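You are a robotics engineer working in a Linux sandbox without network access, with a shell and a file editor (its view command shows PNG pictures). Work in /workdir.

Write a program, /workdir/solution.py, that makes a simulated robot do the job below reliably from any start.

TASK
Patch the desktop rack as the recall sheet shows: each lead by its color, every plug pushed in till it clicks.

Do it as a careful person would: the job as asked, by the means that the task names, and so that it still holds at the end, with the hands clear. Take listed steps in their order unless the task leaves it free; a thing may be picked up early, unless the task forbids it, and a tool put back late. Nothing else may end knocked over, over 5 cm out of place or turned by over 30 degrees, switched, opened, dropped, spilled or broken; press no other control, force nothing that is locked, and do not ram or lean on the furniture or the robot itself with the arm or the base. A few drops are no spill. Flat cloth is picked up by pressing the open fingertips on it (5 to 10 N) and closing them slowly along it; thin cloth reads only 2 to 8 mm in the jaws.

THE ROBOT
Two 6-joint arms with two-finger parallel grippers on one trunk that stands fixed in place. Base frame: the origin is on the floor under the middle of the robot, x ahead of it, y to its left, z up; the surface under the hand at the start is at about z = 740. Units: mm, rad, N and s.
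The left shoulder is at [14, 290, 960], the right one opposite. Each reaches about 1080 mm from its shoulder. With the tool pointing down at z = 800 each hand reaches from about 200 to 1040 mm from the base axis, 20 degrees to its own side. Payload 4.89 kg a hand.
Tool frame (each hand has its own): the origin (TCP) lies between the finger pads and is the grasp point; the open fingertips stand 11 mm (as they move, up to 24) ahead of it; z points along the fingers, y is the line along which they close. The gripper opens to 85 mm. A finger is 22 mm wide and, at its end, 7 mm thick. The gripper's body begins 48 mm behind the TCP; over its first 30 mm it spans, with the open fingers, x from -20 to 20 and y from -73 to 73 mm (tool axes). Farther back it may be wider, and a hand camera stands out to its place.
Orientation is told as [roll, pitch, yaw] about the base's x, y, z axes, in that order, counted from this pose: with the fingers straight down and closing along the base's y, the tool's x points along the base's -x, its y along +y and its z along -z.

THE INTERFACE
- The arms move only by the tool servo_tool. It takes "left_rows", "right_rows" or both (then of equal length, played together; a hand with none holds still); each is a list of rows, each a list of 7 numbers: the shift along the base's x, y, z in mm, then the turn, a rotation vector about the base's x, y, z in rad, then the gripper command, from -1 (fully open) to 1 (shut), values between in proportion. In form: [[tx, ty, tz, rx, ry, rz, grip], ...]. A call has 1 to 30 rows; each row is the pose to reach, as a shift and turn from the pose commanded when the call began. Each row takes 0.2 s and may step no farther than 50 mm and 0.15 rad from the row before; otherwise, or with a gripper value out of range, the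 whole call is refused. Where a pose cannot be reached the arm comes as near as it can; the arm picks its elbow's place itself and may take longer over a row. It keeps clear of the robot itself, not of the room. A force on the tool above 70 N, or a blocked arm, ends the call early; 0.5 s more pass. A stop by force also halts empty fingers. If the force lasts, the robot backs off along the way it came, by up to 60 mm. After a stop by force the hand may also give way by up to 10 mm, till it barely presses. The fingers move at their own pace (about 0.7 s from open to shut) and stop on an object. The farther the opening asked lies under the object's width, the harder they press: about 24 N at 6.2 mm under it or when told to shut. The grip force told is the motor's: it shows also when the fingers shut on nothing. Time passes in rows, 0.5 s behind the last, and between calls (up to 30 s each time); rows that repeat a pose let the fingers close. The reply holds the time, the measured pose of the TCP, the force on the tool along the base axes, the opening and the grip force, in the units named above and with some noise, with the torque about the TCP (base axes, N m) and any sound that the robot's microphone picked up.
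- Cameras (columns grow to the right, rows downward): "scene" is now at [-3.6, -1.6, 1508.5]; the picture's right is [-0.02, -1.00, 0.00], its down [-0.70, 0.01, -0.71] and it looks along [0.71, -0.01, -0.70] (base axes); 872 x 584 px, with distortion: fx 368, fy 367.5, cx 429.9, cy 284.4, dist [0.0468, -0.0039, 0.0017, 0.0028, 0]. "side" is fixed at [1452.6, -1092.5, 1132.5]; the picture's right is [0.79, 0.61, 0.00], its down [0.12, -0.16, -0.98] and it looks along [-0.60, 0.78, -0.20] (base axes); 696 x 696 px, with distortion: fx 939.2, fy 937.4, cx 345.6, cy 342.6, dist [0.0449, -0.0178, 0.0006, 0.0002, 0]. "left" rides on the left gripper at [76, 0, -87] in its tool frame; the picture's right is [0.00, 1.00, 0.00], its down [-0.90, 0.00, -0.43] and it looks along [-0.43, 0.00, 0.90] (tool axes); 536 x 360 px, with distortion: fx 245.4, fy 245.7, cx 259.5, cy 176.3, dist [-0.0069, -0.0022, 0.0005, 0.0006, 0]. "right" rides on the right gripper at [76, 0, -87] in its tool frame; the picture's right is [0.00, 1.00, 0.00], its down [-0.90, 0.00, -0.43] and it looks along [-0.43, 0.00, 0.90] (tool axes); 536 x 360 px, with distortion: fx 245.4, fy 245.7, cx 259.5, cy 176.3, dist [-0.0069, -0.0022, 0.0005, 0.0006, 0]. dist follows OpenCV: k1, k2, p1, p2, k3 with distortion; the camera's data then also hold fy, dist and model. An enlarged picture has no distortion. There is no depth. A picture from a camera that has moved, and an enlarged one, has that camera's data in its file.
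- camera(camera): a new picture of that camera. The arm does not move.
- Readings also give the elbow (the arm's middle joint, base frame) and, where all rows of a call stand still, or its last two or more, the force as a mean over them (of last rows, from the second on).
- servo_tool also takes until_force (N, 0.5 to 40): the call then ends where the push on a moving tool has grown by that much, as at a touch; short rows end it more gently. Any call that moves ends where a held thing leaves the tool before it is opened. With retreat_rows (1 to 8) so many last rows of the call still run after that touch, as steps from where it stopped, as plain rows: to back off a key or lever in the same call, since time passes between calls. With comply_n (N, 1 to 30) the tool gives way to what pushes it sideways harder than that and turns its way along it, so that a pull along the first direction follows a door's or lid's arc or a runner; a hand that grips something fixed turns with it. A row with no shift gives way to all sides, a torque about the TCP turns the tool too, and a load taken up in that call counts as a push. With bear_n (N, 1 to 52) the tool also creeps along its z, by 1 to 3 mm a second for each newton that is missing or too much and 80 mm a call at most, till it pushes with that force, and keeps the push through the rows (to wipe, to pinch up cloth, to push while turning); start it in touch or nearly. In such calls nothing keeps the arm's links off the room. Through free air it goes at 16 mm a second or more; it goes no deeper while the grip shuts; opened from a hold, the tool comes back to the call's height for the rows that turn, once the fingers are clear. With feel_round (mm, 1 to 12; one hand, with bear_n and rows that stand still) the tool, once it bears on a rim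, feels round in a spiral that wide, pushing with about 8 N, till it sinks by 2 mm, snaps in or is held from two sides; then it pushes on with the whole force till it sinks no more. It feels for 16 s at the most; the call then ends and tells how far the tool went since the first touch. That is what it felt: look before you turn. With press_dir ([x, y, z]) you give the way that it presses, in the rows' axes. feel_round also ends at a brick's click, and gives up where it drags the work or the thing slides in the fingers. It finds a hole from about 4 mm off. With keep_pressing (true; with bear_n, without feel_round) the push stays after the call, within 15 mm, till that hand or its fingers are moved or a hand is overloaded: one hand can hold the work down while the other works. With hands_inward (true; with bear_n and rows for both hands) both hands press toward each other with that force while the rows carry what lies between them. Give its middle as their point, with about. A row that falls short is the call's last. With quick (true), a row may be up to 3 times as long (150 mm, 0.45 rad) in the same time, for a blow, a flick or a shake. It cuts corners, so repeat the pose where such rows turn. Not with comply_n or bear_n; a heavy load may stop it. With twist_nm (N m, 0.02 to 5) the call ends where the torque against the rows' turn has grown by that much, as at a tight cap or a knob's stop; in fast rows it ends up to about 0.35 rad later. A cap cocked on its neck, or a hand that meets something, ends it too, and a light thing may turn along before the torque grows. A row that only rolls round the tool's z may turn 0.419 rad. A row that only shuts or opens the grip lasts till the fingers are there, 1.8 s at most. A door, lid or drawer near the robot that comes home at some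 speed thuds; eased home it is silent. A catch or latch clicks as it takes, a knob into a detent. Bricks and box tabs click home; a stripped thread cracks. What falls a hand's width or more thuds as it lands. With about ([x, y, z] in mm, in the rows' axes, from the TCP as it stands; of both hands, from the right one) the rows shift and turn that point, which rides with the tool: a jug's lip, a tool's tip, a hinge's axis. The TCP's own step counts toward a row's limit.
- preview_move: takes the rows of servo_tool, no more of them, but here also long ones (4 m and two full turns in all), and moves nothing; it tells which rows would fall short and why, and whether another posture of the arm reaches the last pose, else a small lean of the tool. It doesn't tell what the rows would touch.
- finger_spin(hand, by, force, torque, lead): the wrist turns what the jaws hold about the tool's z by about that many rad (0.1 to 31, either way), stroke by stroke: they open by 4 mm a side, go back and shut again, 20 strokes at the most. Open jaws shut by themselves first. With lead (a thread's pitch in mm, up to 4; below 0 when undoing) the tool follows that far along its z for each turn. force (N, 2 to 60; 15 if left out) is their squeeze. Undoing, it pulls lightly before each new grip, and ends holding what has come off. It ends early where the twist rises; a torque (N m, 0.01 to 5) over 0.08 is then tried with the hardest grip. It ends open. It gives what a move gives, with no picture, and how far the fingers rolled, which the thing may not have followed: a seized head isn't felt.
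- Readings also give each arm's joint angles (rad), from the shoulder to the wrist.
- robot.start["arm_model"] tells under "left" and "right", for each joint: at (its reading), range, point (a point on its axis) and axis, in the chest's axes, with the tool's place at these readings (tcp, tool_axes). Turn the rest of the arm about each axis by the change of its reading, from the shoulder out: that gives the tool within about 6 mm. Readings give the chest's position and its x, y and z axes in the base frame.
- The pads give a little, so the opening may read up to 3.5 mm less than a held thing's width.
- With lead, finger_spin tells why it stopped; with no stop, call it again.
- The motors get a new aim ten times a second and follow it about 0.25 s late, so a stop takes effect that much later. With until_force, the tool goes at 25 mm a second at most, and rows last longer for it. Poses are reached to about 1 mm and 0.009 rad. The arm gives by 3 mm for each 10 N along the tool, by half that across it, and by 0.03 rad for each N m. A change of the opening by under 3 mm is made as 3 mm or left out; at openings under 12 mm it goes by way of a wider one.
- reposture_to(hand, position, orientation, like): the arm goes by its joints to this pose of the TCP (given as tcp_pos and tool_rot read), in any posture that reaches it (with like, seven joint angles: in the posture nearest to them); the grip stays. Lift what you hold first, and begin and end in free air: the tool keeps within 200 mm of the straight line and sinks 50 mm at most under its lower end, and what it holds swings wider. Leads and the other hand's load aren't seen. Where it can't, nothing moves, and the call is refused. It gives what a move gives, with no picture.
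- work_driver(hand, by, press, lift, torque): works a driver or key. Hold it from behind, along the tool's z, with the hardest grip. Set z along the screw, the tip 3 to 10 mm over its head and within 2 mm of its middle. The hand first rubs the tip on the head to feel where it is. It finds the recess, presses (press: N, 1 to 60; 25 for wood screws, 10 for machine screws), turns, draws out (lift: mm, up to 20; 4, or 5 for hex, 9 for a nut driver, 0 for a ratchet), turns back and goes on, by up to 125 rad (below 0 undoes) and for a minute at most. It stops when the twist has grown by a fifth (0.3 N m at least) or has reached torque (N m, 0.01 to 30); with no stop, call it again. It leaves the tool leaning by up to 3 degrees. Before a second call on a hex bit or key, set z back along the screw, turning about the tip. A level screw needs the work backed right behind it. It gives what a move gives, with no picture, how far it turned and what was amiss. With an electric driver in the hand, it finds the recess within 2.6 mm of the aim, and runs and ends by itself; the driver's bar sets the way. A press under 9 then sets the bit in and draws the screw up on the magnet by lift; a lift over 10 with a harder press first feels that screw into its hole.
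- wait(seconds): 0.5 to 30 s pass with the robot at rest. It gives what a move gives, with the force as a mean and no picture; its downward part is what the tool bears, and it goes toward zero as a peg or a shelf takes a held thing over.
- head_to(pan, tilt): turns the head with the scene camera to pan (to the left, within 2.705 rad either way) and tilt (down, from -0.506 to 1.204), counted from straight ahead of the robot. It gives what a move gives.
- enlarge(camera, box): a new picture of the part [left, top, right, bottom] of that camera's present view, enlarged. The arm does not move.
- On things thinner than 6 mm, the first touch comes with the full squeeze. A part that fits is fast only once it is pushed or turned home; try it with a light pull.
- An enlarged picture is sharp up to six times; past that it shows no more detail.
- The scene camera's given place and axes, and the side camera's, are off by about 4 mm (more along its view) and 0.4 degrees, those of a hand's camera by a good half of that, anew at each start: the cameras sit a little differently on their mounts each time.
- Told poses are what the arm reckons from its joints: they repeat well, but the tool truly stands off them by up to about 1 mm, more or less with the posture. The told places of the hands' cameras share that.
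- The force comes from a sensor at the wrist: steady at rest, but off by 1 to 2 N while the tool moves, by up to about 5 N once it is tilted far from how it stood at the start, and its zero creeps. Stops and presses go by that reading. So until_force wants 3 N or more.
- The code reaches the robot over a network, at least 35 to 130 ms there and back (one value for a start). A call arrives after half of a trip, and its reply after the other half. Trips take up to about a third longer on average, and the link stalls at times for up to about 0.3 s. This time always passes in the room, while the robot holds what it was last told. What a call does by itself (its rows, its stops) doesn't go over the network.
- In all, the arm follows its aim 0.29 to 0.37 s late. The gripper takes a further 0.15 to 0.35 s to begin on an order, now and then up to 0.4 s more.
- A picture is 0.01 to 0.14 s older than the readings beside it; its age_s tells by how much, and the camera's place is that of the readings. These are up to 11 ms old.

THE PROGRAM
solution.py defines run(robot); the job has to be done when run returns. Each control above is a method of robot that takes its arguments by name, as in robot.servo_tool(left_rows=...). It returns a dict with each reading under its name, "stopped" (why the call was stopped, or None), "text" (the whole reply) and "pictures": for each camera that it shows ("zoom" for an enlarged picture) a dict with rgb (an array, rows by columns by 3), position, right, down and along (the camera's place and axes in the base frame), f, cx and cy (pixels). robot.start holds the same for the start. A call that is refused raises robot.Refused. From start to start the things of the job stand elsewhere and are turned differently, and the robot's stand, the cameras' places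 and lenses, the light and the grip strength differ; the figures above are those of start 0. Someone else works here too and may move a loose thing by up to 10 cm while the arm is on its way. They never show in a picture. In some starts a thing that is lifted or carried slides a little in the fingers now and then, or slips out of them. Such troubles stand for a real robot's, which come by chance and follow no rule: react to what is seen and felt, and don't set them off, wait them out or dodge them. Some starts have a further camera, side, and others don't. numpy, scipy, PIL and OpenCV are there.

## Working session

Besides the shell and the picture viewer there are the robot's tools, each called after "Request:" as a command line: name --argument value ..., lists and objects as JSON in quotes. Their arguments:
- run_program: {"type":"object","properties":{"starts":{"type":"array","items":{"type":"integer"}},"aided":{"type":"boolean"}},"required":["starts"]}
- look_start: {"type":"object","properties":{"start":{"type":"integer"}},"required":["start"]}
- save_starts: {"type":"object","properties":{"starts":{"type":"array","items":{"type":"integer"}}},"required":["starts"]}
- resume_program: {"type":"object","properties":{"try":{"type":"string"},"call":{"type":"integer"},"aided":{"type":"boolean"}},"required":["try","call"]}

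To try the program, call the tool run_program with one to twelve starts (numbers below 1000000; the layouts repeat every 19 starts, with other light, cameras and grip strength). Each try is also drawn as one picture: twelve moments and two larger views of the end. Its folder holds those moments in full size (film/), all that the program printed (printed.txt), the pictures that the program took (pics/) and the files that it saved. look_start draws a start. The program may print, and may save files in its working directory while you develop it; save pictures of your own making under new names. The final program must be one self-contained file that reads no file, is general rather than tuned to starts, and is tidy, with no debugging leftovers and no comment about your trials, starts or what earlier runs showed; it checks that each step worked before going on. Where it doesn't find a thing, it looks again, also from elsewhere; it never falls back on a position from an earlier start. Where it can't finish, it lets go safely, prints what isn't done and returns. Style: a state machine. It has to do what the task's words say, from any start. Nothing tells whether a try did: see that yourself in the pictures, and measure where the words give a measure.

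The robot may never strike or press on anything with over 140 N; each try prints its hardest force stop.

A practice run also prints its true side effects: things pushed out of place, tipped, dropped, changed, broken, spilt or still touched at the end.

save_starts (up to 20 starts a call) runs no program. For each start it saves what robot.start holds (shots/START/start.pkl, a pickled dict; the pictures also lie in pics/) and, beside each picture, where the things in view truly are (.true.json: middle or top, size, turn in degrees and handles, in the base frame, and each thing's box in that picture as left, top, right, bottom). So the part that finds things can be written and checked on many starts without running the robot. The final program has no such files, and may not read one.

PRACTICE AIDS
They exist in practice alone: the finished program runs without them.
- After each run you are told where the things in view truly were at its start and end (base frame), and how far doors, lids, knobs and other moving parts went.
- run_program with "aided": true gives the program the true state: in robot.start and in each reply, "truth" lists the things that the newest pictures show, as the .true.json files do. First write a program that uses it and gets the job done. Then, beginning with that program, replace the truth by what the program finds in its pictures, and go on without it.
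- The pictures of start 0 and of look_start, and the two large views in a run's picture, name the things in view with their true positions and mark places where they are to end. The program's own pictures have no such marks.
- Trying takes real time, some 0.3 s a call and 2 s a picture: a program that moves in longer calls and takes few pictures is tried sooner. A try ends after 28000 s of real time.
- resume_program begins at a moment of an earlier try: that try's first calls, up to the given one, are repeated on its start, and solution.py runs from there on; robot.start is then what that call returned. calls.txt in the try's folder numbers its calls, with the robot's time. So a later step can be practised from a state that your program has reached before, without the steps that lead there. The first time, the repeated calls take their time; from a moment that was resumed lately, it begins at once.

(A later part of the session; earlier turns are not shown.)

```bash
cd /workdir && cat src/a_geometry.py debug.py build.py x_off.py x_exp.py x_resume.py mkresume.py dbg.sh
```

```text
"""Patch a desktop rack as its recall sheet shows.

Lengths are in mm, angles in rad and forces in N, all in the robot's base frame.
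"""
import itertools
import re
from dataclasses import dataclass, field
from enum import Enum, auto
from functools import lru_cache

import cv2
import numpy as np
from scipy import ndimage
from scipy.optimize import least_squares
from scipy.spatial import cKDTree
from scipy.spatial.distance import cdist
from scipy.spatial.transform import Rotation

# ---------------------------------------------------------------- shapes of the things

DESK_Z = 740.0

# Rack frame: origin under its middle, x out of the jack face, y along the row of jacks.
RACK_FRONT, RACK_END, RACK_TOP, KNOB_TOP = 55.0, 180.0, 81.0, 93.0
JACK_HEIGHT = 44.0
JACK_Y = -157.5 + 35.0 * np.arange(10)

# Plug frame: origin where the pin leaves the barrel, the axis runs back toward the cable.
PIN, PIN_R = 29.6, 3.1
BARREL, BARREL_R = 32.7, 6.2
PLUG_REAR = 41.5

# Sheet frame: origin under the lower edge of its face, x the way it faces, y along the edge.
SHEET_HALF, SHEET_LENGTH, SHEET_SLOPE = 210.0, 306.0, np.radians(60.0)

HANDS = ("left", "right")
SIDE = {"left": 1.0, "right": -1.0}
X, Y, Z = np.eye(3)
DOWN = np.diag([-1.0, 1.0, -1.0])


# ---------------------------------------------------------------- geometry

def unit(v):
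    v = np.asarray(v, float)
    return v / np.linalg.norm(v, axis=-1, keepdims=True)


def turn(vector):
    return Rotation.from_rotvec(vector).as_matrix()


def turn_between(start, end):
    return Rotation.from_matrix(end @ start.T).as_rotvec()


@dataclass
class Pose:
    """A rigid frame: its origin p and its axes as the columns of R."""
    p: np.ndarray
    R: np.ndarray

    def to_world(self, points):
        return np.asarray(points, float) @ self.R.T + self.p

    def to_local(self, points):
        return (np.asarray(points, float) - self.p) @ self.R

    def carrying(self, other):
        return Pose(self.to_world(other.p), self.R @ other.R)

    def shifted(self, shift):
        return Pose(self.p + shift, self.R)

    def toward(self, other, part):
        return Pose(self.p + part * (other.p - self.p), turn(part * turn_between(self.R, other.R)) @ self.R)


@dataclass
class Plug:
    """A plug's origin and the direction from its tip to its cable."""
    p: np.ndarray
    axis: np.ndarray

    def at(self, along):
        return self.p + np.multiply.outer(along, self.axis)

    def out_of(self, frame):
        return Plug(frame.to_world(self.p), frame.R @ self.axis)

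    def into(self, frame):
        return Plug(frame.to_local(self.p), frame.R.T @ self.axis)

    def frame(self, up=Z):
        """Axes like those of a hand that reaches down to the plug, the camera over the tip."""
        z = -unit(up - (up @ self.axis) * self.axis)
        return Pose(self.p, np.column_stack([-self.axis, np.cross(z, -self.axis), z]))


def upright(x, y, z, yaw):
    return Pose(np.array([x, y, z], float), turn(yaw * Z))


def holding_pose(plug, held, roll):
    """The tool pose that brings a plug lying at `held` in the tool to `plug`, rolled about its axis."""
    target = turn(roll * plug.axis) @ plug.frame().R
    R = target @ held.frame(-Z).R.T
    return Pose(plug.p - R @ held.p, R)


def box_distance(points, centre, half):
    d = np.abs(points - centre) - half
    return np.linalg.norm(np.maximum(d, 0), axis=-1) + np.minimum(d.max(axis=-1), 0)


def segment_distance(points, a, b):
    t = np.clip((points - a) @ (b - a) / ((b - a) @ (b - a)), 0, 1)
    return np.linalg.norm(points - a - t[..., None] * (b - a), axis=-1)


# ---------------------------------------------------------------- the robot's shape and reach

FINGER_HALF, FINGER_THICK = 11.0, 7.0


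def knuckle(width):
    """(y, z) of the joint that carries a finger, in the tool frame."""
    y = width / 2 + 7.7
    return np.array([y, -77.5 + np.sqrt(57.5 ** 2 - (y - 13.2) ** 2)])


def fingertip_z(width):
    return knuckle(width)[1] + 44.4


@lru_cache(maxsize=None)
def gripper_parts(width):
    """Points on the skin of each convex part of the gripper, in the tool frame; the camera comes last."""
    joint = knuckle(width)
    outer = joint + [18.0, -6.5]
    swing = np.radians(33.3) - np.arcsin((joint[0] - 13.2) / 57.5)
    crank = np.array([30.6, -83.5]) + 31.7 * np.array([np.cos(swing), np.sin(swing)])
    root = np.array([13.2, -77.5])
    pad, back = width / 2 + 3.5, width / 2 + 10.5
    bars = [((pad, joint[1] + 10), (pad, joint[1] + 40.9), 3.5, FINGER_HALF, FINGER_HALF),
            ((back, joint[1]), (back, joint[1] + 34), 3.5, 7.5, 7.5),
            (joint, (joint + root) / 2, 6.5, 14.0, 19.5), ((joint + root) / 2, root, 6.5, 19.5, 19.5),
            (joint, outer, 6.5, 13.5, 13.5), (outer, crank, 6.5, 13.5, 13.5),
            (crank, (30.6, -83.5), 7.0, 13.5, 13.5)]
    parts = []
    for (a, b, r, half_a, half_b), side in itertools.product(bars, (-1, 1)):
        a, b = np.array([half_a, *a]), np.array([half_b, *b])
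        spine = np.linspace(a, b, int(np.linalg.norm(b - a) / 5) + 2)
        rim = [(1, 1), (1, -1), (-1, 1), (-1, -1)] if r < 5 else [(1, 0), (-1, 0), (0, 1), (0, -1)]
        parts.append(np.vstack([(spine + [0, r * dy, r * dz]) * [face, side, 1]
                                for dy, dz in rim for face in (-1, 1)]))
    ring = np.linspace(0, 2 * np.pi, 16, endpoint=False)
    body = np.array([(np.interp(-z, [50, 102], [17, 39]) * np.cos(a),
                      np.interp(-z, [50, 85, 102], [22, 43, 39]) * np.sin(a), z)
                     for z in np.arange(-50.0, -205.0, -13.0) for a in ring])
    lattice = np.array(list(itertools.product((-1, 0, 1), repeat=3)), float)
    housing = lattice * [13, 16, 19] + [-50, 0, -103]
    camera = (14 * lattice) @ turn(-0.445 * Y).T + [83, 0, -101]
    return parts + [body[:64], np.vstack([body[64:], housing, camera])]


@lru_cache(maxsize=None)
def gripper_points(width):
    return np.vstack(gripper_parts(width))


class Kinematics:
    """Where an arm's links lie for a tool pose, in the elbow-up posture that it starts in."""
    SPARE_REACH, MAX_TWIST = 8.0, 2.95

    def __init__(self, start, hand):
        model = start["arm_model"][hand]
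        chest = Pose(np.array(start["chest position"]), np.array(start["chest axes"]).T)
        base, shoulder, _, elbow, wrist, bend, flange = chest.to_world(model["point"])
        across = chest.R @ unit(model["axis"][1])
        tool_z = chest.R @ unit(model["axis"][6])
        centre = flange + ((bend - flange) @ tool_z) * tool_z
        self.base = np.array([*base[:2], shoulder[2]])
        self.offsets = [(point - base) @ across for point in (shoulder, elbow, bend)]
        self.upper = np.linalg.norm(np.cross(elbow - shoulder, across))
        self.fore = np.linalg.norm(np.cross(wrist - elbow, across))
        self.neck = np.linalg.norm(centre - bend)
        self.tool = np.linalg.norm(chest.to_world(model["tcp"]) - centre)

    def posture(self, pose):
        """Reach to spare, the last joint's angle and the links as spheres (centres, radii)."""
        upper_side, fore_side, wrist_side = self.offsets
        z = pose.R[:, 2]
        centre = pose.p - self.tool * z
        v = centre - self.base
        heading = np.arctan2(v[1], v[0]) - np.arcsin(np.clip(wrist_side / np.hypot(v[0], v[1]), -1, 1))
        ahead = np.array([np.cos(heading), np.sin(heading), 0])
        across = np.array([-ahead[1], ahead[0], 0])
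        neck = unit(np.cross(z, across))
        bend = centre - self.neck * neck
        out, up = (bend - self.base) @ ahead, bend[2] - self.base[2]
        span = np.hypot(out, up)
        rise = np.arctan2(up, out) + np.arccos(np.clip(
            (self.upper ** 2 + span ** 2 - self.fore ** 2) / (2 * self.upper * span), -1, 1))
        elbow = self.base + self.upper * (np.cos(rise) * ahead + np.sin(rise) * Z)
        wrist = bend + (fore_side - wrist_side) * across
        inward = np.sign(wrist_side) * across
        links = [(self.base + upper_side * across, elbow + upper_side * across, 55),
                 (elbow + upper_side * across + 20 * inward, elbow, 62),
                 (elbow + fore_side * across, wrist, 42), (wrist - 20 * inward, bend, 45),
                 (bend - 20 * neck, centre, 45), (centre - 20 * z, centre + 60 * z, 45)]
        t = np.linspace(0, 1, 14)[:, None]
        spheres = np.vstack([a + t * (b - a) for a, b, _ in links])
        radii = np.repeat([r for _, _, r in links], len(t))
        twist = np.arctan2(np.cross(neck, pose.R[:, 0]) @ z, -neck @ pose.R[:, 0])
        return self.upper + self.fore - span, twist, spheres, radii


@dataclass
class Desk:
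    """What is known of the things on the desk."""
    rack: Pose = None
    sheet: Pose = None
    seated: dict = field(default_factory=dict)

    def jack(self, index, gap=0.0):
        """A plug that stands `gap` short of home in that jack."""
        return Plug(self.rack.to_world([RACK_FRONT + gap, JACK_Y[index], JACK_HEIGHT]), self.rack.R[:, 0])

    def rack_corners(self):
        return self.rack.to_world(list(itertools.product((-56, 54), (-RACK_END, RACK_END), (0, RACK_TOP))))

    def rack_distance(self, points):
        local = self.rack.to_local(points)
        return np.minimum(box_distance(local, [0, 0, RACK_TOP / 2], [RACK_FRONT, RACK_END, RACK_TOP / 2]),
                          box_distance(local, [-7, 0, RACK_TOP], [8, 166, KNOB_TOP - RACK_TOP]))

    def sheet_distance(self, points):
        local = self.sheet.to_local(points)
        board = box_distance(local @ turn(SHEET_SLOPE * Y),
                             [-SHEET_LENGTH / 2, 0, -3], [SHEET_LENGTH / 2, SHEET_HALF, 3])
        return np.minimum(board, box_distance(local, [-140, 0, 80], [55, 180, 80]))

    def seated_distance(self, points):
        plugs = [self.jack(index) for index in self.seated]
        return min((segment_distance(points, plug.p, plug.at(BARREL)).min() - BARREL_R for plug in plugs),
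                   default=np.inf)
import pickle, sys, traceback, io, copy, time as _time
np.set_printoptions(suppress=True, precision=1, linewidth=200)
LOG=[]; CALLS=[]; SNAPS={}; CUR={'calls':0,'pics':0,'time':0,'t0':_time.time()}; OUT=[]
def D(*a):
    OUT.append(' '.join([f"[{CUR['calls']} t{CUR['time']:.0f} p{len(LOG)-1}]"]+[str(round(float(x),2) if isinstance(x,(float,np.floating)) else x) for x in a]))
_print=print
def print(*a): D('!!',*a); _print(OUT[-1])
def PL(p): return f"<{p.p} yaw {np.degrees(np.arctan2(p.axis[1],p.axis[0])):.1f} pitch {np.degrees(np.arcsin(p.axis[2])):.1f}>"
def HL(h): return f"<d {-h.p@h.axis+ (h.axis[2]*fingertip_z(12)):.1f} y {h.p[1]:.2f} depth {fingertip_z(12)-(h.p[2]-h.p[0]/h.axis[0]*h.axis[2]):.1f} tilt {np.degrees(np.arcsin(h.axis[2])):.1f} yaw {np.degrees(h.axis[1]):.1f}>"
def RK(r): return f"<{r.p} {np.degrees(np.arctan2(r.R[1,0],r.R[0,0])):.2f}>"
def TEST_OFFSET(job): return np.zeros(3)
class _P(pickle.Pickler):
    def persistent_id(self,o):
        if o is CUR.get('robot'): return 'robot'
        if isinstance(o,np.ndarray) and o.size>20000: return 'big'
        if isinstance(o,type) and globals().get(o.__name__) is o and o.__module__==Job.__module__: return 'class:'+o.__name__
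        if isinstance(o,State): return 'state:'+o.name
def SNAP(job,state):
    D('==',state.name,job.colour,job.jack)
    f=io.BytesIO()
    try: _P(f).dump((job,state)); SNAPS[CUR['calls'],state.name]=f.getvalue()
    except Exception as e: D('snap failed',e)
def UNSNAP(blob,robot):
    class U(pickle.Unpickler):
        def persistent_load(self,k): return robot if k=='robot' else None if k=='big' else State[k[6:]] if k.startswith('state:') else globals()[k[6:]]
    return U(io.BytesIO(blob)).load()
_call=Link.call
def call(self,control,**a):
    r=_call(self,control,**a); CUR['calls']+=1; CUR['time']=r.get('time',CUR['time'])
    if control in('camera','enlarge'):
        n=a['camera']; d=dict(r['pictures']['zoom' if control=='enlarge' else n]); rgb=d.pop('rgb')
        d['jpg']=cv2.imencode('.jpg',np.ascontiguousarray(rgb[...,2::-1]),[1,95])[1]
        f=sys._getframe(2)
        e=dict(tag=f.f_code.co_name,data=d,hand=n,call=CUR['calls'],truth=r.get('truth'))
        if n in HANDS: e.update(p=np.array(r.get(n+'_tcp_pos',self.readings[n+'_tcp_pos'])),R=Rotation.from_euler('xyz',self.readings[n+'_tool_rot']).as_matrix()@DOWN,width=self.readings[n+'_width'])
        LOG.append(e)
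    else:
        CALLS.append((CUR['calls'],control,a,r['text']))
        extra=[l for l in r['text'].split('\n') if not l.startswith(('left_','right_','time','chest','head')) and 'joints allow' not in l and 'as much as was asked' not in l]
        if extra: D('  reply:',' '.join(extra)[:300])
    return r
Link.call=call
_run=run
def run(robot):
    CUR['robot']=robot
    try: _run(robot)
    except Exception: traceback.print_exc(file=sys.stdout); OUT.append(traceback.format_exc())
    finally:
        _print('calls',CUR['calls'],'pics',len(LOG),'real s',round(_time.time()-CUR['t0']))
        pickle.dump(dict(log=LOG,calls=CALLS,snaps=SNAPS),open('log.pkl','wb')); open('debug.txt','w').write('\n'.join(OUT)+'\n')
import sys,glob
final='--final' in sys.argv
parts=sorted(glob.glob('/workdir/src/[a-y]_*.py'))
src='\n\n'.join(open(f).read().strip('\n')+'\n' for f in parts)
if final:
    src='\n'.join(l for l in src.split('\n') if not l.rstrip().endswith('#D'))
else:
    for extra in ['/workdir/debug.py']+[a for a in sys.argv[1:] if a.endswith('.py')]:
        src+='\n\n'+open(extra).read()
open('/workdir/solution.py','w').write(src)
compile(src,'solution.py','exec')
print(len(src.split('\n')),'lines')
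def TEST_OFFSET(job):
    k=len(job.clicked)
    return np.zeros(3) if job.misses else np.array([0,*[(0,0),(0,2.5),(0,-2.5),(2.5,0),(0,0),(-2,2),(0,0),(0,3.5),(0,0),(0,0)][k]],float)
MAX_SETBACKS=4
def RESUMED(job,state):
    hand,Rk=job.grip.hand,job.desk.rack.R; out=Rk[:,0]
    tip=hand.held.at(-PIN)
    off=lambda: Rk.T@(hand.pose.to_world(tip)-job.desk.jack(job.jack).p)
    base=job.grip.pose(job.desk.jack(job.jack,PIN-6))
    for dy,dz in [(0.7,-0.9),(0,-0.9),(-0.7,-0.9),(0,0),(0.7,0),(-0.7,0),(0,-1.8),(0.7,-1.8),(-0.7,-1.8),(0,0.9),(0.7,-0.9)]:
        t=base.shifted(Rk@[0,dy,dz]); hand.follow([t],step=3.0); hand.settle(t,tip,within=0.3)
        o0=off(); f0=hand.rest()-job.free
        hand.play([hand.pose.shifted(-d*out) for d in (1.5,3,4.5,6,7.5,9,10,10,10)])
        _print((dy,dz),'from',o0,f0,'to',off(),'F',hand.force-job.free)
    hand.follow([base.shifted(14*out)],step=3.0); hand.shift(56*Z); job.measure_held(hand); _print(OUT[-1])
import base64,zlib
def _run(robot):
    job,state=UNSNAP(zlib.decompress(base64.b64decode(b'eJzNW3t0E9W67/slaAH1VEAd1IWltiFpSpsWdAYLTCHYW8BKpdY2j2mTNJ2JMxP6AOQlbSkDFBjXkYfi8XEQLiI+UFAOiRwuCy4iyL3rCktBEEVQlgUWcgB53L337JkmTQqN4Fpn/kh29vft7/H7vm/m23vaWXEvf5UdhS4p2ea2CELBOM4qTxgyW54hp0txbidbK0spCmU8/KGS4nnOyomyI3GClMQzFruTrREQIVEQOY+HscvFUpzINIhyWUFsVJTorGMKCENuvs6Y4maqxUrR5qn0cEIBUW4Ck/pMIseoy84kTDnDdKYKzMJx7kqeEwFPll6XbcjJJMC3Xm/MJMAXZrJxrGixiZXVHG9jIGeuLi+TMOgMmUR2vi4fcwmi0+0mPDwjCMBQot4pOgoIo14hIlX8C164XK8zIPGGfKQkB6+vd9rhCjCj/K7hLYJH1Zmdq067OCcrEha2xs0ISFh2NjJGn5+DxMGP3Dw0ZcrOhl/GXAOczDZmY02M28rVg7U5QCrgMGbn6YApBsOwYTpDRQrvrHEEYpdvzIeeZhn0eTpgt0k/TGfUuDrhAwpy8xB6hjyjgmKOyhYCoF6HEFDQzlXZgkHSmxBIucirbJUHo2TI1g3DM0E4GXN0+Xg+BCiDMRdFLdfUCVQ+GGcDVQpQxjykMs+katOQysmFC7KMuWihwQCQy8NMBFIkEBa3m6snLITo5VnCYuW8IiE6GAJC9KhANBFcNRCUrcvLh+gYdYYc4JPNwQgiAXB2ik6OVZBR3M4k8oEug8piaUBOlBsUu5UPvaEiEyGF4q9kbCaSAUiYDRAqKlIcoHoIj4XNJECS4mQ3GBFPXq6pQgZlBIpHpilmyHJwrZB6BRaQXCGn09SCdFTDNDV6OeKhqTa2Gl6M1DuolhC7b499ysD1SQba51gmbnW9eJmOwhcj9Q2tKrTG3/8LeO2lybOqisdPYBV3BpcR4if9b36d8rjnLZrcNeGXeQ9snkiTbzUdozfcPY2RAmpK1lRLqV0rC7hcgGl9QspLUbL3zmfi0pZ5gVGzEx45PHSAJo0mf1z7+0/uBaNo8urgUw3/e/U8Tf62c03Hqx9kgVUfZIF196mGoERScGx60wgvmhJfRL7R1NJeKo5BtaewLyxTMPFP+R+8bn6GiklwESrmfnVvy2MxvcbRvp3A2P6rt9E+DZN+YapRCZYi2kiThzDwvuPKDCPd1aU2FS0fKTJpcoc6kFUtdwQUKoB3iApvSLUC4kgBaZH6hpasoudzB7+R2LGKJs+Br5VvHw8A/wQMi7iVpqIQ5HcC8HHKkTt3fZRflmrVbAlAf9pRZbl/6iyczktWIIABnMHVq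CBzCgNCblFTclEU5g8oTciL7D2Dres0s8T61IGza68wkNw525UPkX2YN5SPAdYF17BinR9iMukiTZ5UioyR4kXeC3AHVPRwZS2grOHT0064wXpZSrAxrMgrUaQW78JgMAQGo+UirtFEG8ezDK95Ri3cj3mf9WPe1lc6TacWmjDZFaWSZwWQ21VNTkrVVBJI/lY1RCObVMfjwbO+sknW9HmBY45cxSeP21sjO0xIhuQPMbAVOxMnOJuwyxmqedpgIoZYim201AM1zyh2w1sigNk8WUqp5jiY/dAKJKO1SFWgYMJ0a1K66vXRLqA4Rt3EGscYzRIHbZ7iKOqieXOQ5jsaGfT0QTHGyhd5sPJ6j4ppFZZdoAa1HcvzT1X1t5QFhGXBKypZr5IbwpEbNoYjtz+NyY1dhTMOSuPt4kEgfG2t3cn/g/C1qPC1bAwLX1jlIb7fZuUpNTzDsOFDN13THRI6DfymMzeMzQxPOHJ7VQg5MPDtZZg8rQehww6EBS9E+58DXljdIcDcbt31DqfIhA0cVXv0poGj2KobBY5yhiWrgQsgBwXuaVU41YPAKQ6EAy9U+58DXljdIcDcZt3JVre3S9wcmFPsvuDaSzDJezQc8gvaVXLYgtPIfNhy1YQLxM3jptgfBN2s7qT/KdCFVR3i921W3cvOCLXgKUzwFlutpp1SmP1jVeGt7UHatTavXB1MpsJpj1K1q/i3JWHtjJTkcdrAro6Bhw9SsoWvq6zj7IwbH1+A9h6NYiy4Az9wsP+Rd/5qA83r+/OK1m69GtDOXbonLWO5fhtN/v6UuLSx30kwQ7RnHe09AKw6/H9Hx8cvBf0ODxpgRu27/Ilb559PSW+gKTxQOsXLLc7TmT8wNHl9zNaTk4anBreX6gDNkn/7botp5UTgUsKJvnPbnzykSDjHFq5r/GwDTfW7C+wSpu5mutfmT+JGLRnS2k5TeAC7Mg/s1bXusFiFv4kKYwKVo5JfuKbseSIiP6eGrmGHsheimgKbxxfL8cbohS24Ra+PRgOFPP1OvM2yF2K+IPLsOCyz6nWsxfNPZesD+kZLg1PrgEPQpX1nAqwkDyx9M37S4DSa/BXACTYgwU6Erg4O0o1X+1SyLyxZW6TxkQW53/8ysDBLWW1cm6EvzbbQJIU3GAH7igTB7bQrO5j5ygU6YbADlbugswoPKpvx7jMZ7TsDdz8qHrQPa9c0K2aos9rux0cFbI5I1Up1thNfxguqAu7kYKE53kDCdtcfKn3B/CrYilbFrL73/YEBVXZ518w9SwsyaPLKPa9PG5bxEqiyjEUf2cZOA6vkcndelY9xvPXvXV+Od7tWlj98ZZXiUwH/C3uUQUTkya+rwkeolTVNSX5EnqHEmvbPxEZQU5MCVs9Mw6vrTeHIc3DK+BsaMJlbhivL8XG3RUUGFdXucefPHBy1nyY7nn9tQNKKmMiK6sarfSrZF56szmpifBUzfEUgtRThpeNfqUy4INM+69dC2pWSooB0dfgCqsnxuYLGaxjLhukY6vK/K5Xk+GdI/agHAT6sJPh4oLN+sOqbGuT1Sjr4oOr5WaVS/skP7f+xauR82p9QlgqUn2OkoRGeeSpy8HLajwXCXb2llmFlKUqWsvS6/DwCHkAKwwmnSDgsQDBLVGcStgYwsBO2RiAIUASCq2dlx69SlkGXlxvxCmNEK+5C53Z1DOQKOKF8YPOEX+Y9SJPn4GlX0zGaevxDfFCWqpw1dVlBbk3/bfvi54bQ5FdoAYjKURwVaFSOPiKjHsAvPggnS/AAeUM2ka4ExAH4h8jSHAg/0k5wrBYLwuaAPYWdsDYSQEed1+aA3/VQn1DL2IcjThtXVwekwDMMTmAIFp4nOBlBFQT0gZi6nSyTCRdXW3gQfo6tgT80RTWcKEO/8nMi8iutuzcosvkBKd7BWHi7LMUJrMWDpBsjS5f7u6Bm+ncEbQhiR2ahyXqGFQmAAzAKmefkBUgBViiZ+Kh6Vq6eUPqjvsAHk139zeni7/MANcHC1iK0rABc4FGNxclmEhxPOAXCwbjtRDXP1RFiPQdssEOkwzgLWKG/kAKyXvDC4y+OZWSvlGBzO221gmyO9lpB/MAaIaBbVl/2FYF59WWfI9YRj48rXYnR8PgN6pW1e50UC/puWUpVVpoBoHUW0WkTOt8jWi0CI0v3st46T6Ou0sbxjK7O6xadFp63NMpSr0qesXGsIPJemygvk6V4xClLiaxdYVkmm6PmyYXRVrlFniinm6PNsfNk1z3QmHi72Ohh4KqYapM8v1VhiJWiR8jFxcXjroMLfZijRNk6vzBtBQzJfcXKExv0xHthZKIWUTIgS4lcdbXAiKhtcvWF4hMEm8Vt4YF81yDwuzCp3JYxeBtl8cvNQJFrCJjDhHtWLflxQ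MrAUMJPyQMe+49tVQoB3F69IAH4IA7vB6m1n7Q3UYhDigP5zgTR91Vf0P06s0GlswzYZQXS12xIzPv1WplKh0kaRF9ddniWdSSr0L3QTQ/DgjoOeP0SBzNLLpYSPRZeZIF93WWC6w6EutLzuXpFBzTbrt6Q1G0euPpAi+6GH38BHzCirvvAIDCk0N7QIPkDg+QaDHhgfAIcbF98b/Q3lIUKwf4u6fwpsffAUIKwbPlOv69KITAuI6QEkNNqV1a8q0bEldeFutJTf905C8fDNbwLde6yZUcaruBouMgu1IS5+SPKn9Ri4SqMDuiNXKMgghj5EriVV2so2iP3DLpd76w+/M7eEdTQBfktC0oPkL0+qRo9eY1eyW9l19QzQRef2r/xwvoO3+XiL6uGPhNNfrY7ateWrO0kFATsHg1lJENze9nArYG3VDI8z/E9FL5eohbZN8f4hyUUrSu8ft63qnbKxiXf91GsTAEl57TyFpGxy63wxsQKstQbg6Ls9zVcYvkaqyzFWp0AKnBvQ5ZouVsCboVa9rl7nH1jz9/90PHCBdQn62Kp2kWV/tUv/evxV2MWKsZFT7yhi+bYZlVOUZ3tkc2l/atIPiXqrNTwM7l6TfmlaZePkc21z8YeO/0r6d7ycE3+xu2+y49uOm3qu4esOD6jfia/n1ya8J+POZ87Rq5ep+tX8ddTPgVxKb6aA8DcSHuM5kMqqpj1LIX62I9ZxXb1DVPPRKCMNHkoVIzJ1TiD7E5BvJGAeE1Auruh6e3Mwum+oeyb0Vvjrb4ra88eeMpKkZbsUn3G2kJSzXpFMHoRdBPLHoD5FuMMuM+7HgJT4W70qWkxinRHdICWRBs3lQEPQ9nVAqYnQFTrOC8r3mrKZNWlviUfm0gZ331O/rT1CGk78/tD/t2lfnTDWnoTMYE5sylxoP6VsxN8i18+VHjt6GnfnHPHfuPbv/E1DBn4WUzUGbKlZPGerU+P95UtvD/PrxvvGzflv5PXlReQo7c3Jc0BfF8sPnUk+thpXKWgTpt67MPyAQdPXU26RA6vuko80XLVt3DHy2kfOY6j9HPNBjytrjkQ//CV6GqGOhCqrtbAu9gfAxQ1TKfnK08Aj4fKgZ381/gJEAmgSrIZfcM9X7YeOHKajHvmzqwPXv0GJ98ZMqtw4C/f5xao3z6cnD6VD6/DRehafmPVN6lA1+s9Xh6u+lxrbrz8D9aea8PNrdqkWBWuqFxbtMgDgD699dibYKw/nEipIfJABJv/QDHh2GsxxDH13ST2ao5oOaMV01iolwYfXnAjZITOP44bBX9o/S46Br9FEKi9tbbjhW3UoOfP/fzFd0X+bHfutZ8fbom8AIjHLoG7YgfZe/KSjT+e/GGbGvnFZej3E4MwPaqb6zq6Okj1KSQ4GOaW75dPt+yZviK9lRo2Iq/34O1j/VMn1PA7M/6Ad02pU+0/AOuS5ZMlVXFezQv826fSu/NOTQXsXYLAoLYDeGMGGxv4pADPmKEg672QWu/kYdsMfYVzFZDLHMtICcpbarhtAAbGgSYfvfxEv2PMiQzYArmVv88xJ5iTARm9YkO/481JjFdKBmCCXTZc0yk8XCMYAcbPjC7fs696AaXPGlTmWsH7v97/8ZXrHoyx0GMxg/jWl2rcHeSn4/cVZGTtIi0nTk08m9KAb4gWl1EB4haNPRi7quLNsjZqdsfea3NNU/2zBjx+qaoxYmP7Wjz/WHexgyyJOuWbvrSZpL9a/8iQU2+pLdSt2fikcI2tBTYOGtDrX+UfN/iPNBXvk5oittH0xLqTI3/vILdsWF/pXMCRhxyfTdpU/DdsI+MadlsA/ab3lPqNz7ZRGza/UbjzQpO/tN9cwyRvxMau+ago/TUAaNG+b+75dtBM38HjZ98bY3n79gAqDv+vlYOAjZNWtkSP9Mzwjy9YvO761IhtLP1+2sVmAGhv2+EXM35c4tt5ZlPW5o9XaYDm3RZAHzn06A7duDaKGvvEa8u/5ynTg2d37KyP2NgHt234x0hwQ3Ju/fD93SM8ZN7kD6kJFW23B9A4h/WzU2PaqO1UU69XnvVS3sFTGz+fHrGNlfsf3ZR6qYNsGtHn0tGDL5NL+0w5mRPzhgZo/m0BNO29xPc3TGijpn6rv/7+GCd13Cz1eS/ykp/+Yu7sJdc6yC8LTp/49mA72X9mx8NTdHPI2wKo52fr3w8Xt1Gfn+0/4nWwa8+am7C2aEbENl58p/3+c5c7yH4Dp393t7GZfO9CVfUX/bWS90rxHG9neHTsBO/95ijwhEMD+KiDcJuT1EE8GMB7rjlaHcSBAcxxc7I6SAADeBsxx6iDxGYZ/uUgPPsDz7TF8MHVLiVZRJGp84g3PBJI0bq/kuhuHp/dzd/sQluyJIERrRZ0JBklJdQ5B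YFRhjbOzXl5BQcpzgV7KnOsFIf+wsFFokmP28IGPCbBD+0fFNCprEajeaensz+Dp54y6uO6PXCJIEf2/7Q22r9mOKV69ZfnR89180MjzZHnfhgqP7Kyw6eK8U56p+aOhB1qHsfxnDv4VE9DUTn1s3FwYx5AJ/Y9vOKnMRdI9dQP9DY2Djhe7LoOwHPFxAIdQG4NhCYcTq5fYnC3i1ByueDH7zHBx1mMkGWa+Pl+RYkiOIDK3t806Pm07zQTktQ3CLJydBRXDdqkHh4ZKc4eJdGGaPkhH9pXVZ/QbpyCCDq3gpLSSUXyhGZZ9/8q0N6T')),robot)
    CUR['calls']=77
    job.link.readings.update(robot.start)
    RESUMED(job,state)
def RESUMED(job,state): job.run(state)
# usage: mkresume.py run call [STATE] -> writes x_resume.py
import sys,pickle,glob,base64,zlib
run=glob.glob('/workdir/runs/'+sys.argv[1]+'*')[0]
S=pickle.load(open(run+'/log.pkl','rb'))['snaps']
keys=[k for k in S if k[0]==int(sys.argv[2]) and (len(sys.argv)<4 or k[1]==sys.argv[3])]
print(keys, [k for k in S if abs(k[0]-int(sys.argv[2]))<15])
k=keys[-1]
open('/workdir/x_resume.py','w').write(f'''import base64,zlib
def _run(robot):
    job,state=UNSNAP(zlib.decompress(base64.b64decode({base64.b64encode(zlib.compress(S[k]))!r})),robot)
    CUR['calls']={k[0]}
    job.link.readings.update(robot.start)
    RESUMED(job,state)
def RESUMED(job,state): job.run(state)
''')
#!/bin/bash
# usage: dbg.sh run [grep -E pattern] [from call] [to call]
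f=$(ls -d /workdir/runs/$1* | head -1)/debug.txt
grep -E "${2:-.}" $f | awk -F'[][ ]' -v a=${3:-0} -v b=${4:-99999} '$2>=a && $2<=b' | cut -c1-${W:-190}
```

```bash
cd /workdir && cat src/b_picture.py src/c_fit.py src/e_sight.py
```

```text
# ---------------------------------------------------------------- pictures

class Picture:
    """A picture with its camera."""

    def __init__(self, data, correction=0.0):
        self.rgb = np.ascontiguousarray(data["rgb"][..., :3], np.float32)
        self.camera = Pose(np.asarray(data["position"], float) + correction,
                           np.column_stack([data["right"], data["down"], data["along"]]))
        self.focal = np.array([data["f"], data.get("fy", data["f"])])
        self.centre = np.array([data["cx"], data["cy"]])
        self.dist = data.get("dist")
        self.size = np.array(self.rgb.shape[1::-1])
        self.covered = np.zeros(self.rgb.shape[:2], np.uint8)

    def cover(self, points):
        """Leave out the part of the picture that a convex body with these corners hides."""
        points = points[self.camera.to_local(points)[:, 2] > 5]
        if len(points) > 2:
            hull = cv2.convexHull(np.rint(np.clip(self.project(points), -4000, 4000)).astype(np.int32))
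            cv2.fillConvexPoly(self.covered, hull, 1)

    def project(self, points):
        local = self.camera.to_local(points)
        depth = np.maximum(local[..., 2], 1e-3)
        x, y = local[..., 0] / depth, local[..., 1] / depth
        if self.dist is not None:
            k1, k2, p1, p2, k3 = self.dist
            r2 = np.minimum(x * x + y * y, 3.0)
            gain = 1 + r2 * (k1 + r2 * (k2 + r2 * k3))
            x, y = (x * gain + 2 * p1 * x * y + p2 * (r2 + 2 * x * x),
                    y * gain + 2 * p2 * x * y + p1 * (r2 + 2 * y * y))
        return np.stack([x, y], axis=-1) * self.focal + self.centre

    def scale_at(self, points):
        """Pixels to a millimetre at these points."""
        return self.focal[0] / max(np.median(self.camera.to_local(points)[..., 2]), 1.0)

    def shows(self, pixels):
        inside = np.all((pixels >= 1) & (pixels <= self.size - 2), axis=-1)
        index = np.rint(np.clip(pixels, 0, self.size - 1)).astype(int)
        return inside & (self.covered[index[..., 1], index[..., 0]] == 0)

    def colours(self, pixels):
        """The colours at a two-dimensional array of pixel places."""
        pixels = np.clip(pixels, -10, 5000).astype(np.float32)
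        return cv2.remap(self.rgb, pixels[..., 0], pixels[..., 1], cv2.INTER_LINEAR, borderMode=cv2.BORDER_REPLICATE)

    def flatten(self, frame, xs, ys):
        """The picture laid onto the frame's x-y plane (rows along x), and where it is seen."""
        grid = np.stack([*np.meshgrid(xs, ys, indexing="ij"), np.zeros((len(xs), len(ys)))], axis=-1)
        pixels = self.project(frame.to_world(grid))
        return self.colours(pixels), self.shows(pixels)

    def box_round(self, points, margin=8.0):
        """The smallest box of the picture's own shape that holds the points."""
        pixels = self.project(points)
        low, high = pixels.min(axis=0) - margin, pixels.max(axis=0) + margin
        size = self.size * np.clip(((high - low) / self.size).max(), 1 / 6, 1)
        low = np.clip((low + high - size) / 2, 0, self.size - size)
        return [int(round(v)) for v in (*low, *(low + size))]
# ---------------------------------------------------------------- fitting a shape to the edges in a picture

ANY_CHANGE = np.zeros(3)
BRIGHTER = np.ones(3)


@dataclass
class Outline:
    """Points on a shape's edges. Seen from the camera, the colour changes by `changes` from the
    left of each tangent to its right."""
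    points: np.ndarray
    tangents: np.ndarray
    changes: np.ndarray

    @staticmethod
    def line(a, b, count, change):
        a, b = np.asarray(a, float), np.asarray(b, float)
        return Outline(np.linspace(a, b, count), np.tile(unit(b - a), (count, 1)), np.tile(change, (count, 1)))

    @staticmethod
    def joined(parts):
        return Outline(*(np.vstack([getattr(part, name) for part in parts])
                         for name in ("points", "tangents", "changes")))

    def out_of(self, frame):
        return Outline(frame.to_world(self.points), self.tangents @ frame.R.T, self.changes)


def find_edges(picture, outline, reach):
    """For each point: where the edge lies (within `reach` pixels), its normal, whether it is in view, and found."""
    pixels = picture.project(outline.points)
    along = unit(picture.project(outline.points + 0.2 * outline.tangents) - pixels + 1e-9)
    across = along[:, ::-1] * [-1, 1]
    steps = np.arange(-reach - 2, reach + 2.01, 0.5)
    grid = pixels[:, None] + steps[:, None] * across[:, None]
    profile = np.mean([picture.colours(grid + k * along[:, None]) for k in (-1.5, -0.5, 0.5, 1.5)], axis=0)
    blur = max(0.8, reach / 10)
    slope = ndimage.gaussian_filter1d(np.sqrt(np.maximum(profile, 0)), 2 * blur, axis=1, order=1) * blur
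    size = np.linalg.norm(outline.changes, axis=1, keepdims=True)
    strength = np.where(size > 0, np.einsum("nkc,nc->nk", slope, outline.changes) / np.maximum(size, 1e-9),
                        np.linalg.norm(slope, axis=2))
    peaks = (strength == ndimage.maximum_filter1d(strength, 3, axis=1)) & picture.shows(grid)
    score = np.where(peaks & (np.abs(steps) <= reach), strength * np.exp(-(steps / reach) ** 2), 0)
    best, rows = np.clip(score.argmax(axis=1), 1, len(steps) - 2), np.arange(len(pixels))
    before, peak, after = (strength[rows, best + k] for k in (-1, 0, 1))
    offset = steps[best] + 0.25 * (before - after) / np.minimum(before - 2 * peak + after, -1e-9)
    seen = picture.shows(pixels)
    return pixels + offset[:, None] * across, across, seen, seen & (score[rows, best] > 0.04)


def fit_outline(pictures, outline_at, spread, reaches, start=None):
    """Fit the numbers of `outline_at(numbers, eye)`, each expected within its `spread` round 0.

    The edges are sought within each of `reaches` (mm) in turn. Returns the numbers and the share
    of the outline in view that lies on an edge."""
    spread, share = np.asarray(spread, float), 0.0
    values = np.zeros(len(spread)) if start is None else start
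    for reach in reaches:
        views = []
        for picture in pictures:
            outline = outline_at(values, picture.camera.p)
            pixels = max(2.0, reach * picture.scale_at(outline.points))
            views.append((picture, max(0.6, 0.2 * pixels), *find_edges(picture, outline, pixels)))
        if sum(found.sum() for *_, found in views) < 3 * len(spread):
            return values, 0.0

        def misses(trial):
            parts = []
            for picture, tolerance, places, across, _, found in views:
                offsets = picture.project(outline_at(trial, picture.camera.p).points) - places
                parts.append((offsets * across).sum(axis=1)[found] / tolerance)
            return np.concatenate(parts)

        def costs(trial):
            miss = misses(trial)
            return np.concatenate([np.sign(miss) * np.sqrt(np.log1p(miss ** 2)), trial / spread])

        values = least_squares(costs, values, x_scale=spread, ftol=1e-3, max_nfev=20).x
        share = (np.abs(misses(values)) < 2).sum() / sum(seen.sum() for *_, seen, _ in views)
    return values, share
# ---------------------------------------------------------------- seeing the rack and the sheet

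PANEL_COLOURS = np.array([[150, 45, 45], [45, 80, 150], [50, 115, 75], [55, 55, 62], [120, 100, 50]], float)
LEAD_COLOURS = {"red": (170, 45, 45), "yellow": (190, 160, 45), "green": (45, 135, 70),
                "blue": (45, 85, 175), "white": (200, 200, 200)}


def tint(rgb):
    """A colour without its grey part."""
    root = np.sqrt(np.maximum(rgb, 0))
    return root - root.mean(axis=-1, keepdims=True)


def shade_free(rgb):
    """The tint as it would be in any brightness."""
    return tint(rgb) / (np.sqrt(np.maximum(rgb, 0)).mean(axis=-1, keepdims=True) + 0.5)


def hue(rgb):
    """The tint at a length of nearly 1, fading to 0 for grey."""
    colour = tint(rgb)
    return colour / (np.linalg.norm(colour, axis=-1, keepdims=True) + 0.7)


class Band:
    """The row of coloured panels that the rack's top and the sheet both bear.

    It lies in the x-y plane of `plane`, from `low` to `high` in x. `rim` is an edge beside it."""

    def __init__(self, plane, pitch, end, low, high, rim):
        self.plane = plane
        bounds = np.array([-end, -4 * pitch, -2 * pitch, 0, 2 * pitch, end])
        edges, points, weights = [rim], [], []
        for colour, a, b in zip(PANEL_COLOURS, bounds, bounds[1:]):
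            inside = list(itertools.product(np.linspace(low + 5, high - 5, 4), (a + 6, b - 6)))
            around = (list(itertools.product((low - 9, high + 9), (a + 8, b - 8)))
                      + list(itertools.product((low + 30, high - 30), (a - 7, b + 7))))
            points += [(x, y, 0) for x, y in inside + around]
            weights += [hue(colour)] * len(inside) + [-hue(colour)] * len(around)
            if np.ptp(colour) > 20:
                edges += [Outline.line([high, a + 4, 0], [high, b - 4, 0], 8, -tint(colour)),
                          Outline.line([low, b - 4, 0], [low, a + 4, 0], 8, -tint(colour))]
        tints = np.vstack([np.zeros(3), tint(PANEL_COLOURS), np.zeros(3)])
        edges += [Outline.line([low + 4, y, 0], [high - 2, y, 0], 30, a - b)
                  for a, b, y in zip(tints, tints[1:], bounds)]
        self.outline = Outline.joined(edges).out_of(plane)
        self.samples = plane.to_world(points)
        self.weights = 2 * np.array(weights) / np.sum(np.square(weights))

    def find(self, picture, xs, ys):
        """The frame on the desk that suits the picture's colours best, and how well (up to 1)."""
        hues = hue(cv2.GaussianBlur(picture.rgb, (0, 0), 1.0))
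        best = (None, -1.0)
        for yaw, x in itertools.product(np.radians([-18, -12, -6, 0, 6, 12, 18]), xs):
            pixels = picture.project(upright(x, 0, DESK_Z, yaw).to_world(self.samples) + ys[:, None, None] * Y)
            index = np.rint(np.clip(pixels, 0, picture.size - 1)).astype(int)
            scores = np.einsum("nkc,kc,nk->n", hues[index[..., 1], index[..., 0]], self.weights, picture.shows(pixels))
            if scores.max() > best[1]:
                best = (upright(x, ys[scores.argmax()], DESK_Z, yaw), scores.max())
        return best

    def fit(self, picture, frame, reaches):
        """The frame moved onto the picture's edges, and the share of them that fits."""
        frame = Pose(np.array([*frame.p[:2], DESK_Z]), frame.R)

        def moved(values):
            return Pose(frame.p + values[:3], turn(values[3] * Z) @ frame.R)

        values, share = fit_outline([picture], lambda values, eye: self.outline.out_of(moved(values)),
                                    [reaches[0], reaches[0], 0.4, reaches[0] / 150], reaches)
        return moved(values), share


RACK_BAND = Band(Pose(RACK_TOP * Z, np.eye(3)), 35.0, 174.5, -53.6, 51.6,
                 Outline.line([53.7, -176, 0], [53.7, 176, 0], 80, BRIGHTER))
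SHEET_BAND = Band(Pose(np.zeros(3), turn(SHEET_SLOPE * Y)), 41.1, 202.7, -263.5, -174.0,
                  Outline.line([-SHEET_LENGTH, 200, 0], [-SHEET_LENGTH, -200, 0], 20, -BRIGHTER))
SHEET_DOTS = SHEET_BAND.plane.to_world([(-193.5, 41.1 * (k - 4.5), 0) for k in range(10)])


def read_wiring(picture, sheet):
    """The two jacks of each colour, from the dots in which the drawn leads end; None if unclear."""
    face = sheet.carrying(SHEET_BAND.plane)
    spot = np.array([(x, y, 0) for x in (-2.5, 0, 2.5) for y in (-2.5, 0, 2.5)]) @ face.R.T
    pixels = picture.project(sheet.to_world(SHEET_DOTS)[:, None] + spot)
    if not picture.shows(pixels).all():
        return None
    blank, _ = picture.flatten(face, np.arange(-170.0, -70.0, 4), np.arange(-200.0, 200.0, 4))
    paper = np.median(blank, axis=(0, 1))
    dots = shade_free(200 * np.median(picture.colours(pixels), axis=1) / paper)
    paints = shade_free(np.array(list(LEAD_COLOURS.values()), float))
    names = np.linalg.norm(dots[:, None] - 0.8 * paints, axis=2).argmin(axis=1)
    wiring = {colour: np.flatnonzero(names == k).tolist() for k, colour in enumerate(LEAD_COLOURS)}
    return wiring if all(len(jacks) == 2 for jacks in wiring.values()) else None


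# ---------------------------------------------------------------- seeing the plugs

LYING_Z = DESK_Z + 11.3


def paint_map(rgb, colour):
    """A map that stands about 1 higher on that lead's paint than round it."""
    seen = shade_free(rgb)
    if colour == "white":
        return 3.0 * np.log(rgb.min(axis=-1) + 10) - 2.0 * np.linalg.norm(seen, axis=-1)
    paint = shade_free(np.array(LEAD_COLOURS[colour], float))
    along = seen @ unit(paint)
    aside = np.linalg.norm(seen - along[..., None] * unit(paint), axis=-1)
    return np.maximum(along - aside, 0) / np.linalg.norm(paint) / 0.7


def spot_plugs(picture, colour, centre, span):
    """Likely plugs of that colour within `span` of a place, the likeliest first."""
    steps = np.arange(-span - 40.0, span + 40.0)
    rgb, seen = picture.flatten(Pose(np.array([*centre[:2], LYING_Z + 1]), np.eye(3)), steps, steps)
    rgb = cv2.GaussianBlur(rgb, (0, 0), 0.8)
    paint, light = paint_map(rgb, colour).astype(np.float32), rgb.max(axis=-1)
    thick, wide = (cv2.morphologyEx(paint, cv2.MORPH_OPEN, cv2.getStructuringElement(cv2.MORPH_ELLIPSE, (k, k)))
                   for k in (7, 21))
    blobs = cv2.erode(((thick - wide > 0.2) & seen).astype(np.uint8), np.ones((3, 3), np.uint8))
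    middles = 2 * np.argwhere(blobs[40:-40:2, 40:-40:2]) + 40
    barrel = list(itertools.product((-12, -6, 0, 6, 12), (-3.5, 0, 3.5)))
    left, right = (list(itertools.product((-14, -7, 0, 7, 14), (side * 10, side * 17))) for side in (-1, 1))
    relief, neck = [(19.5, 0), (21.5, 0), (23.5, 0)], [(22, -7), (22, 7), (31, 0)]
    found = []
    for yaw in np.radians(np.arange(0, 360, 6)):
        def ranked(image, spots):
            index = np.rint(middles[:, None] + spots @ turn(yaw * Z)[:2, :2].T).astype(int)
            return np.sort(image[index[..., 0], index[..., 1]], axis=1)

        beside = [ranked(paint, left)[:, 3], ranked(paint, right)[:, 3], ranked(paint, left + right)[:, 13]]
        contrast = ranked(paint, barrel)[:, 2] - np.max(beside, axis=0)
        bright = np.minimum(ranked(light, barrel)[:, 7], 1.5 * ranked(light, neck)[:, 0])
        dark = 1 - ranked(light, relief)[:, :2].mean(axis=1) / (bright + 1)
        scores = np.tanh(1.5 * np.maximum(contrast, 0)) * dark * ranked(seen, barrel + relief)[:, 0]
        found += [(scores[k], yaw, *middles[k]) for k in np.flatnonzero(scores > 0.12)]
    plugs = []
    for score, yaw, row, column in sorted(found, reverse=True):
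        axis = turn(yaw * Z) @ X
        middle = np.array([centre[0] + steps[row], centre[1] + steps[column], LYING_Z])
        if all(np.linalg.norm(plug.at(16.0) - middle) > 14 for plug in plugs):
            plugs.append(Plug(middle - 16 * axis, axis))
            plugs[-1].score = score  #D
    return plugs


def plug_outline(plug, eye, colour, with_pin):
    """The plug's edges as seen from the eye."""
    paint = np.array(LEAD_COLOURS[colour], float)
    up = -plug.frame(eye - plug.p).R[:, 2]
    side = np.cross(plug.axis, up)
    height, ahead = (eye - plug.p) @ up, (eye - plug.p) @ plug.axis

    def flanks(a, b, radii, count, change):
        lift = (radii[0] + (radii[1] - radii[0]) * (ahead - a) / (b - a)) / height
        rims = [np.outer(radii, lift * up + k * np.sqrt(max(1 - lift ** 2, 0)) * side) for k in (1, -1)]
        ends = plug.at(np.array([a, b]))
        return [Outline.line(*(ends + rims[0]), count, change), Outline.line(*(ends + rims[1])[::-1], count, change)]

    def arc(along, radius, degrees, change):
        cos, sin = np.cos(np.radians(degrees))[:, None], np.sin(np.radians(degrees))[:, None]
        return [Outline(plug.at(along) + radius * (cos * up + sin * side), np.sign(cos) * (sin * up - cos * side),
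                        np.tile(change, (len(degrees), 1)))]

    fan = np.linspace(-45, 45, 6)
    parts = (flanks(2, 27, (BARREL_R, BARREL_R), 16, -tint(paint)) + flanks(37, 41, (3.35, 2.9), 4, BRIGHTER)
             + arc(BARREL, 4.5, fan, -np.sqrt(paint)) + arc(PLUG_REAR, 2.9, fan, np.sqrt(paint))
             + arc(-PIN, 1.6, fan + 180 * (ahead < -PIN), ANY_CHANGE)
             + arc(0, PIN_R if ahead < 0 else 5.6, fan, tint(paint))
             + arc(0, 5.6, np.array([-135, -122, -110, 110, 122, 135]), tint(paint)))
    return Outline.joined(parts + (flanks(-26, -5, (PIN_R, PIN_R), 12, ANY_CHANGE) if with_pin else []))


def fit_plug(pictures, colour, guess, up, spread, reaches):
    """The plug that suits the pictures' edges, and the share of them that fits.

    `spread` tells how far off the guess may be: along, sideways, in height, in yaw and in pitch."""
    frame = guess.frame(up)

    def moved(values):
        return Plug(frame.to_world(values[:3]), unit(guess.axis + frame.R[:, 1:] @ values[3:]))

    values = None
    for with_pin, stage in ((False, reaches), (True, (0.6, 0.4))):
        values, share = fit_outline(pictures, lambda v, eye: plug_outline(moved(v), eye, colour, with_pin),
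                                    spread, stage, values)
    return moved(values), share


def gap_at(picture, desk, jack, colour):
    """How far a plug of that colour stands out of the jack; None if none is made out there."""
    home, gaps = desk.jack(jack), np.arange(-3.0, 26.0, 0.5)

    def sampled(spots):
        points = [home.at(gaps + along) + up * Z + across * desk.rack.R[:, 1] for along, up, across in spots]
        pixels = picture.project(np.array(points))
        return picture.colours(pixels), picture.shows(pixels).all(axis=0)

    barrel, barrel_seen = sampled([(along, 5, across) for along in (25, 28, 31) for across in (-2, 2)])
    relief, relief_seen = sampled([(along, 3, 0) for along in (36, 38, 40)])
    cable, _ = sampled([(43.5, 2, 0)])
    bright = np.minimum(np.sort(barrel.max(axis=2), axis=0)[0], cable[0].max(axis=1))
    dark = (1 - relief.max(axis=(0, 2)) / (bright + 1)) * barrel_seen * relief_seen
    best = dark > max(0.3, 0.85 * dark.max())
    if not best.any():
        return None
    paints = shade_free(np.array(list(LEAD_COLOURS.values()), float))
    seen = shade_free(np.median(barrel[:, dark.argmax()], axis=0))
    if list(LEAD_COLOURS)[np.linalg.norm(paints - seen, axis=1).argmin()] != colour:
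        return None
    return float(np.median(gaps[best]))


def finger_outline(width):
    """The edges of the two fingers' faces toward the camera, in the tool frame."""
    tip, parts = fingertip_z(width) - 1.5, []
    for side in (-1, 1):
        def line(y0, z0, y1, z1, count, sign):
            ends = [(FINGER_HALF, side * (width / 2 + y), tip - z) for y, z in ((y0, z0), (y1, z1))]
            return Outline.line(*ends, count, sign * side * BRIGHTER)

        parts += [line(7, 2, 7, 10, 8, -1), line(7, 17, 7, 32, 8, 1), line(1.9, 4, 1.9, 32, 14, -1),
                  line(2.5, 0, 6.4, 0, 8, -1), line(2.5, 34.3, 6.4, 34.3, 8, -1)]
    return Outline.joined(parts)
```

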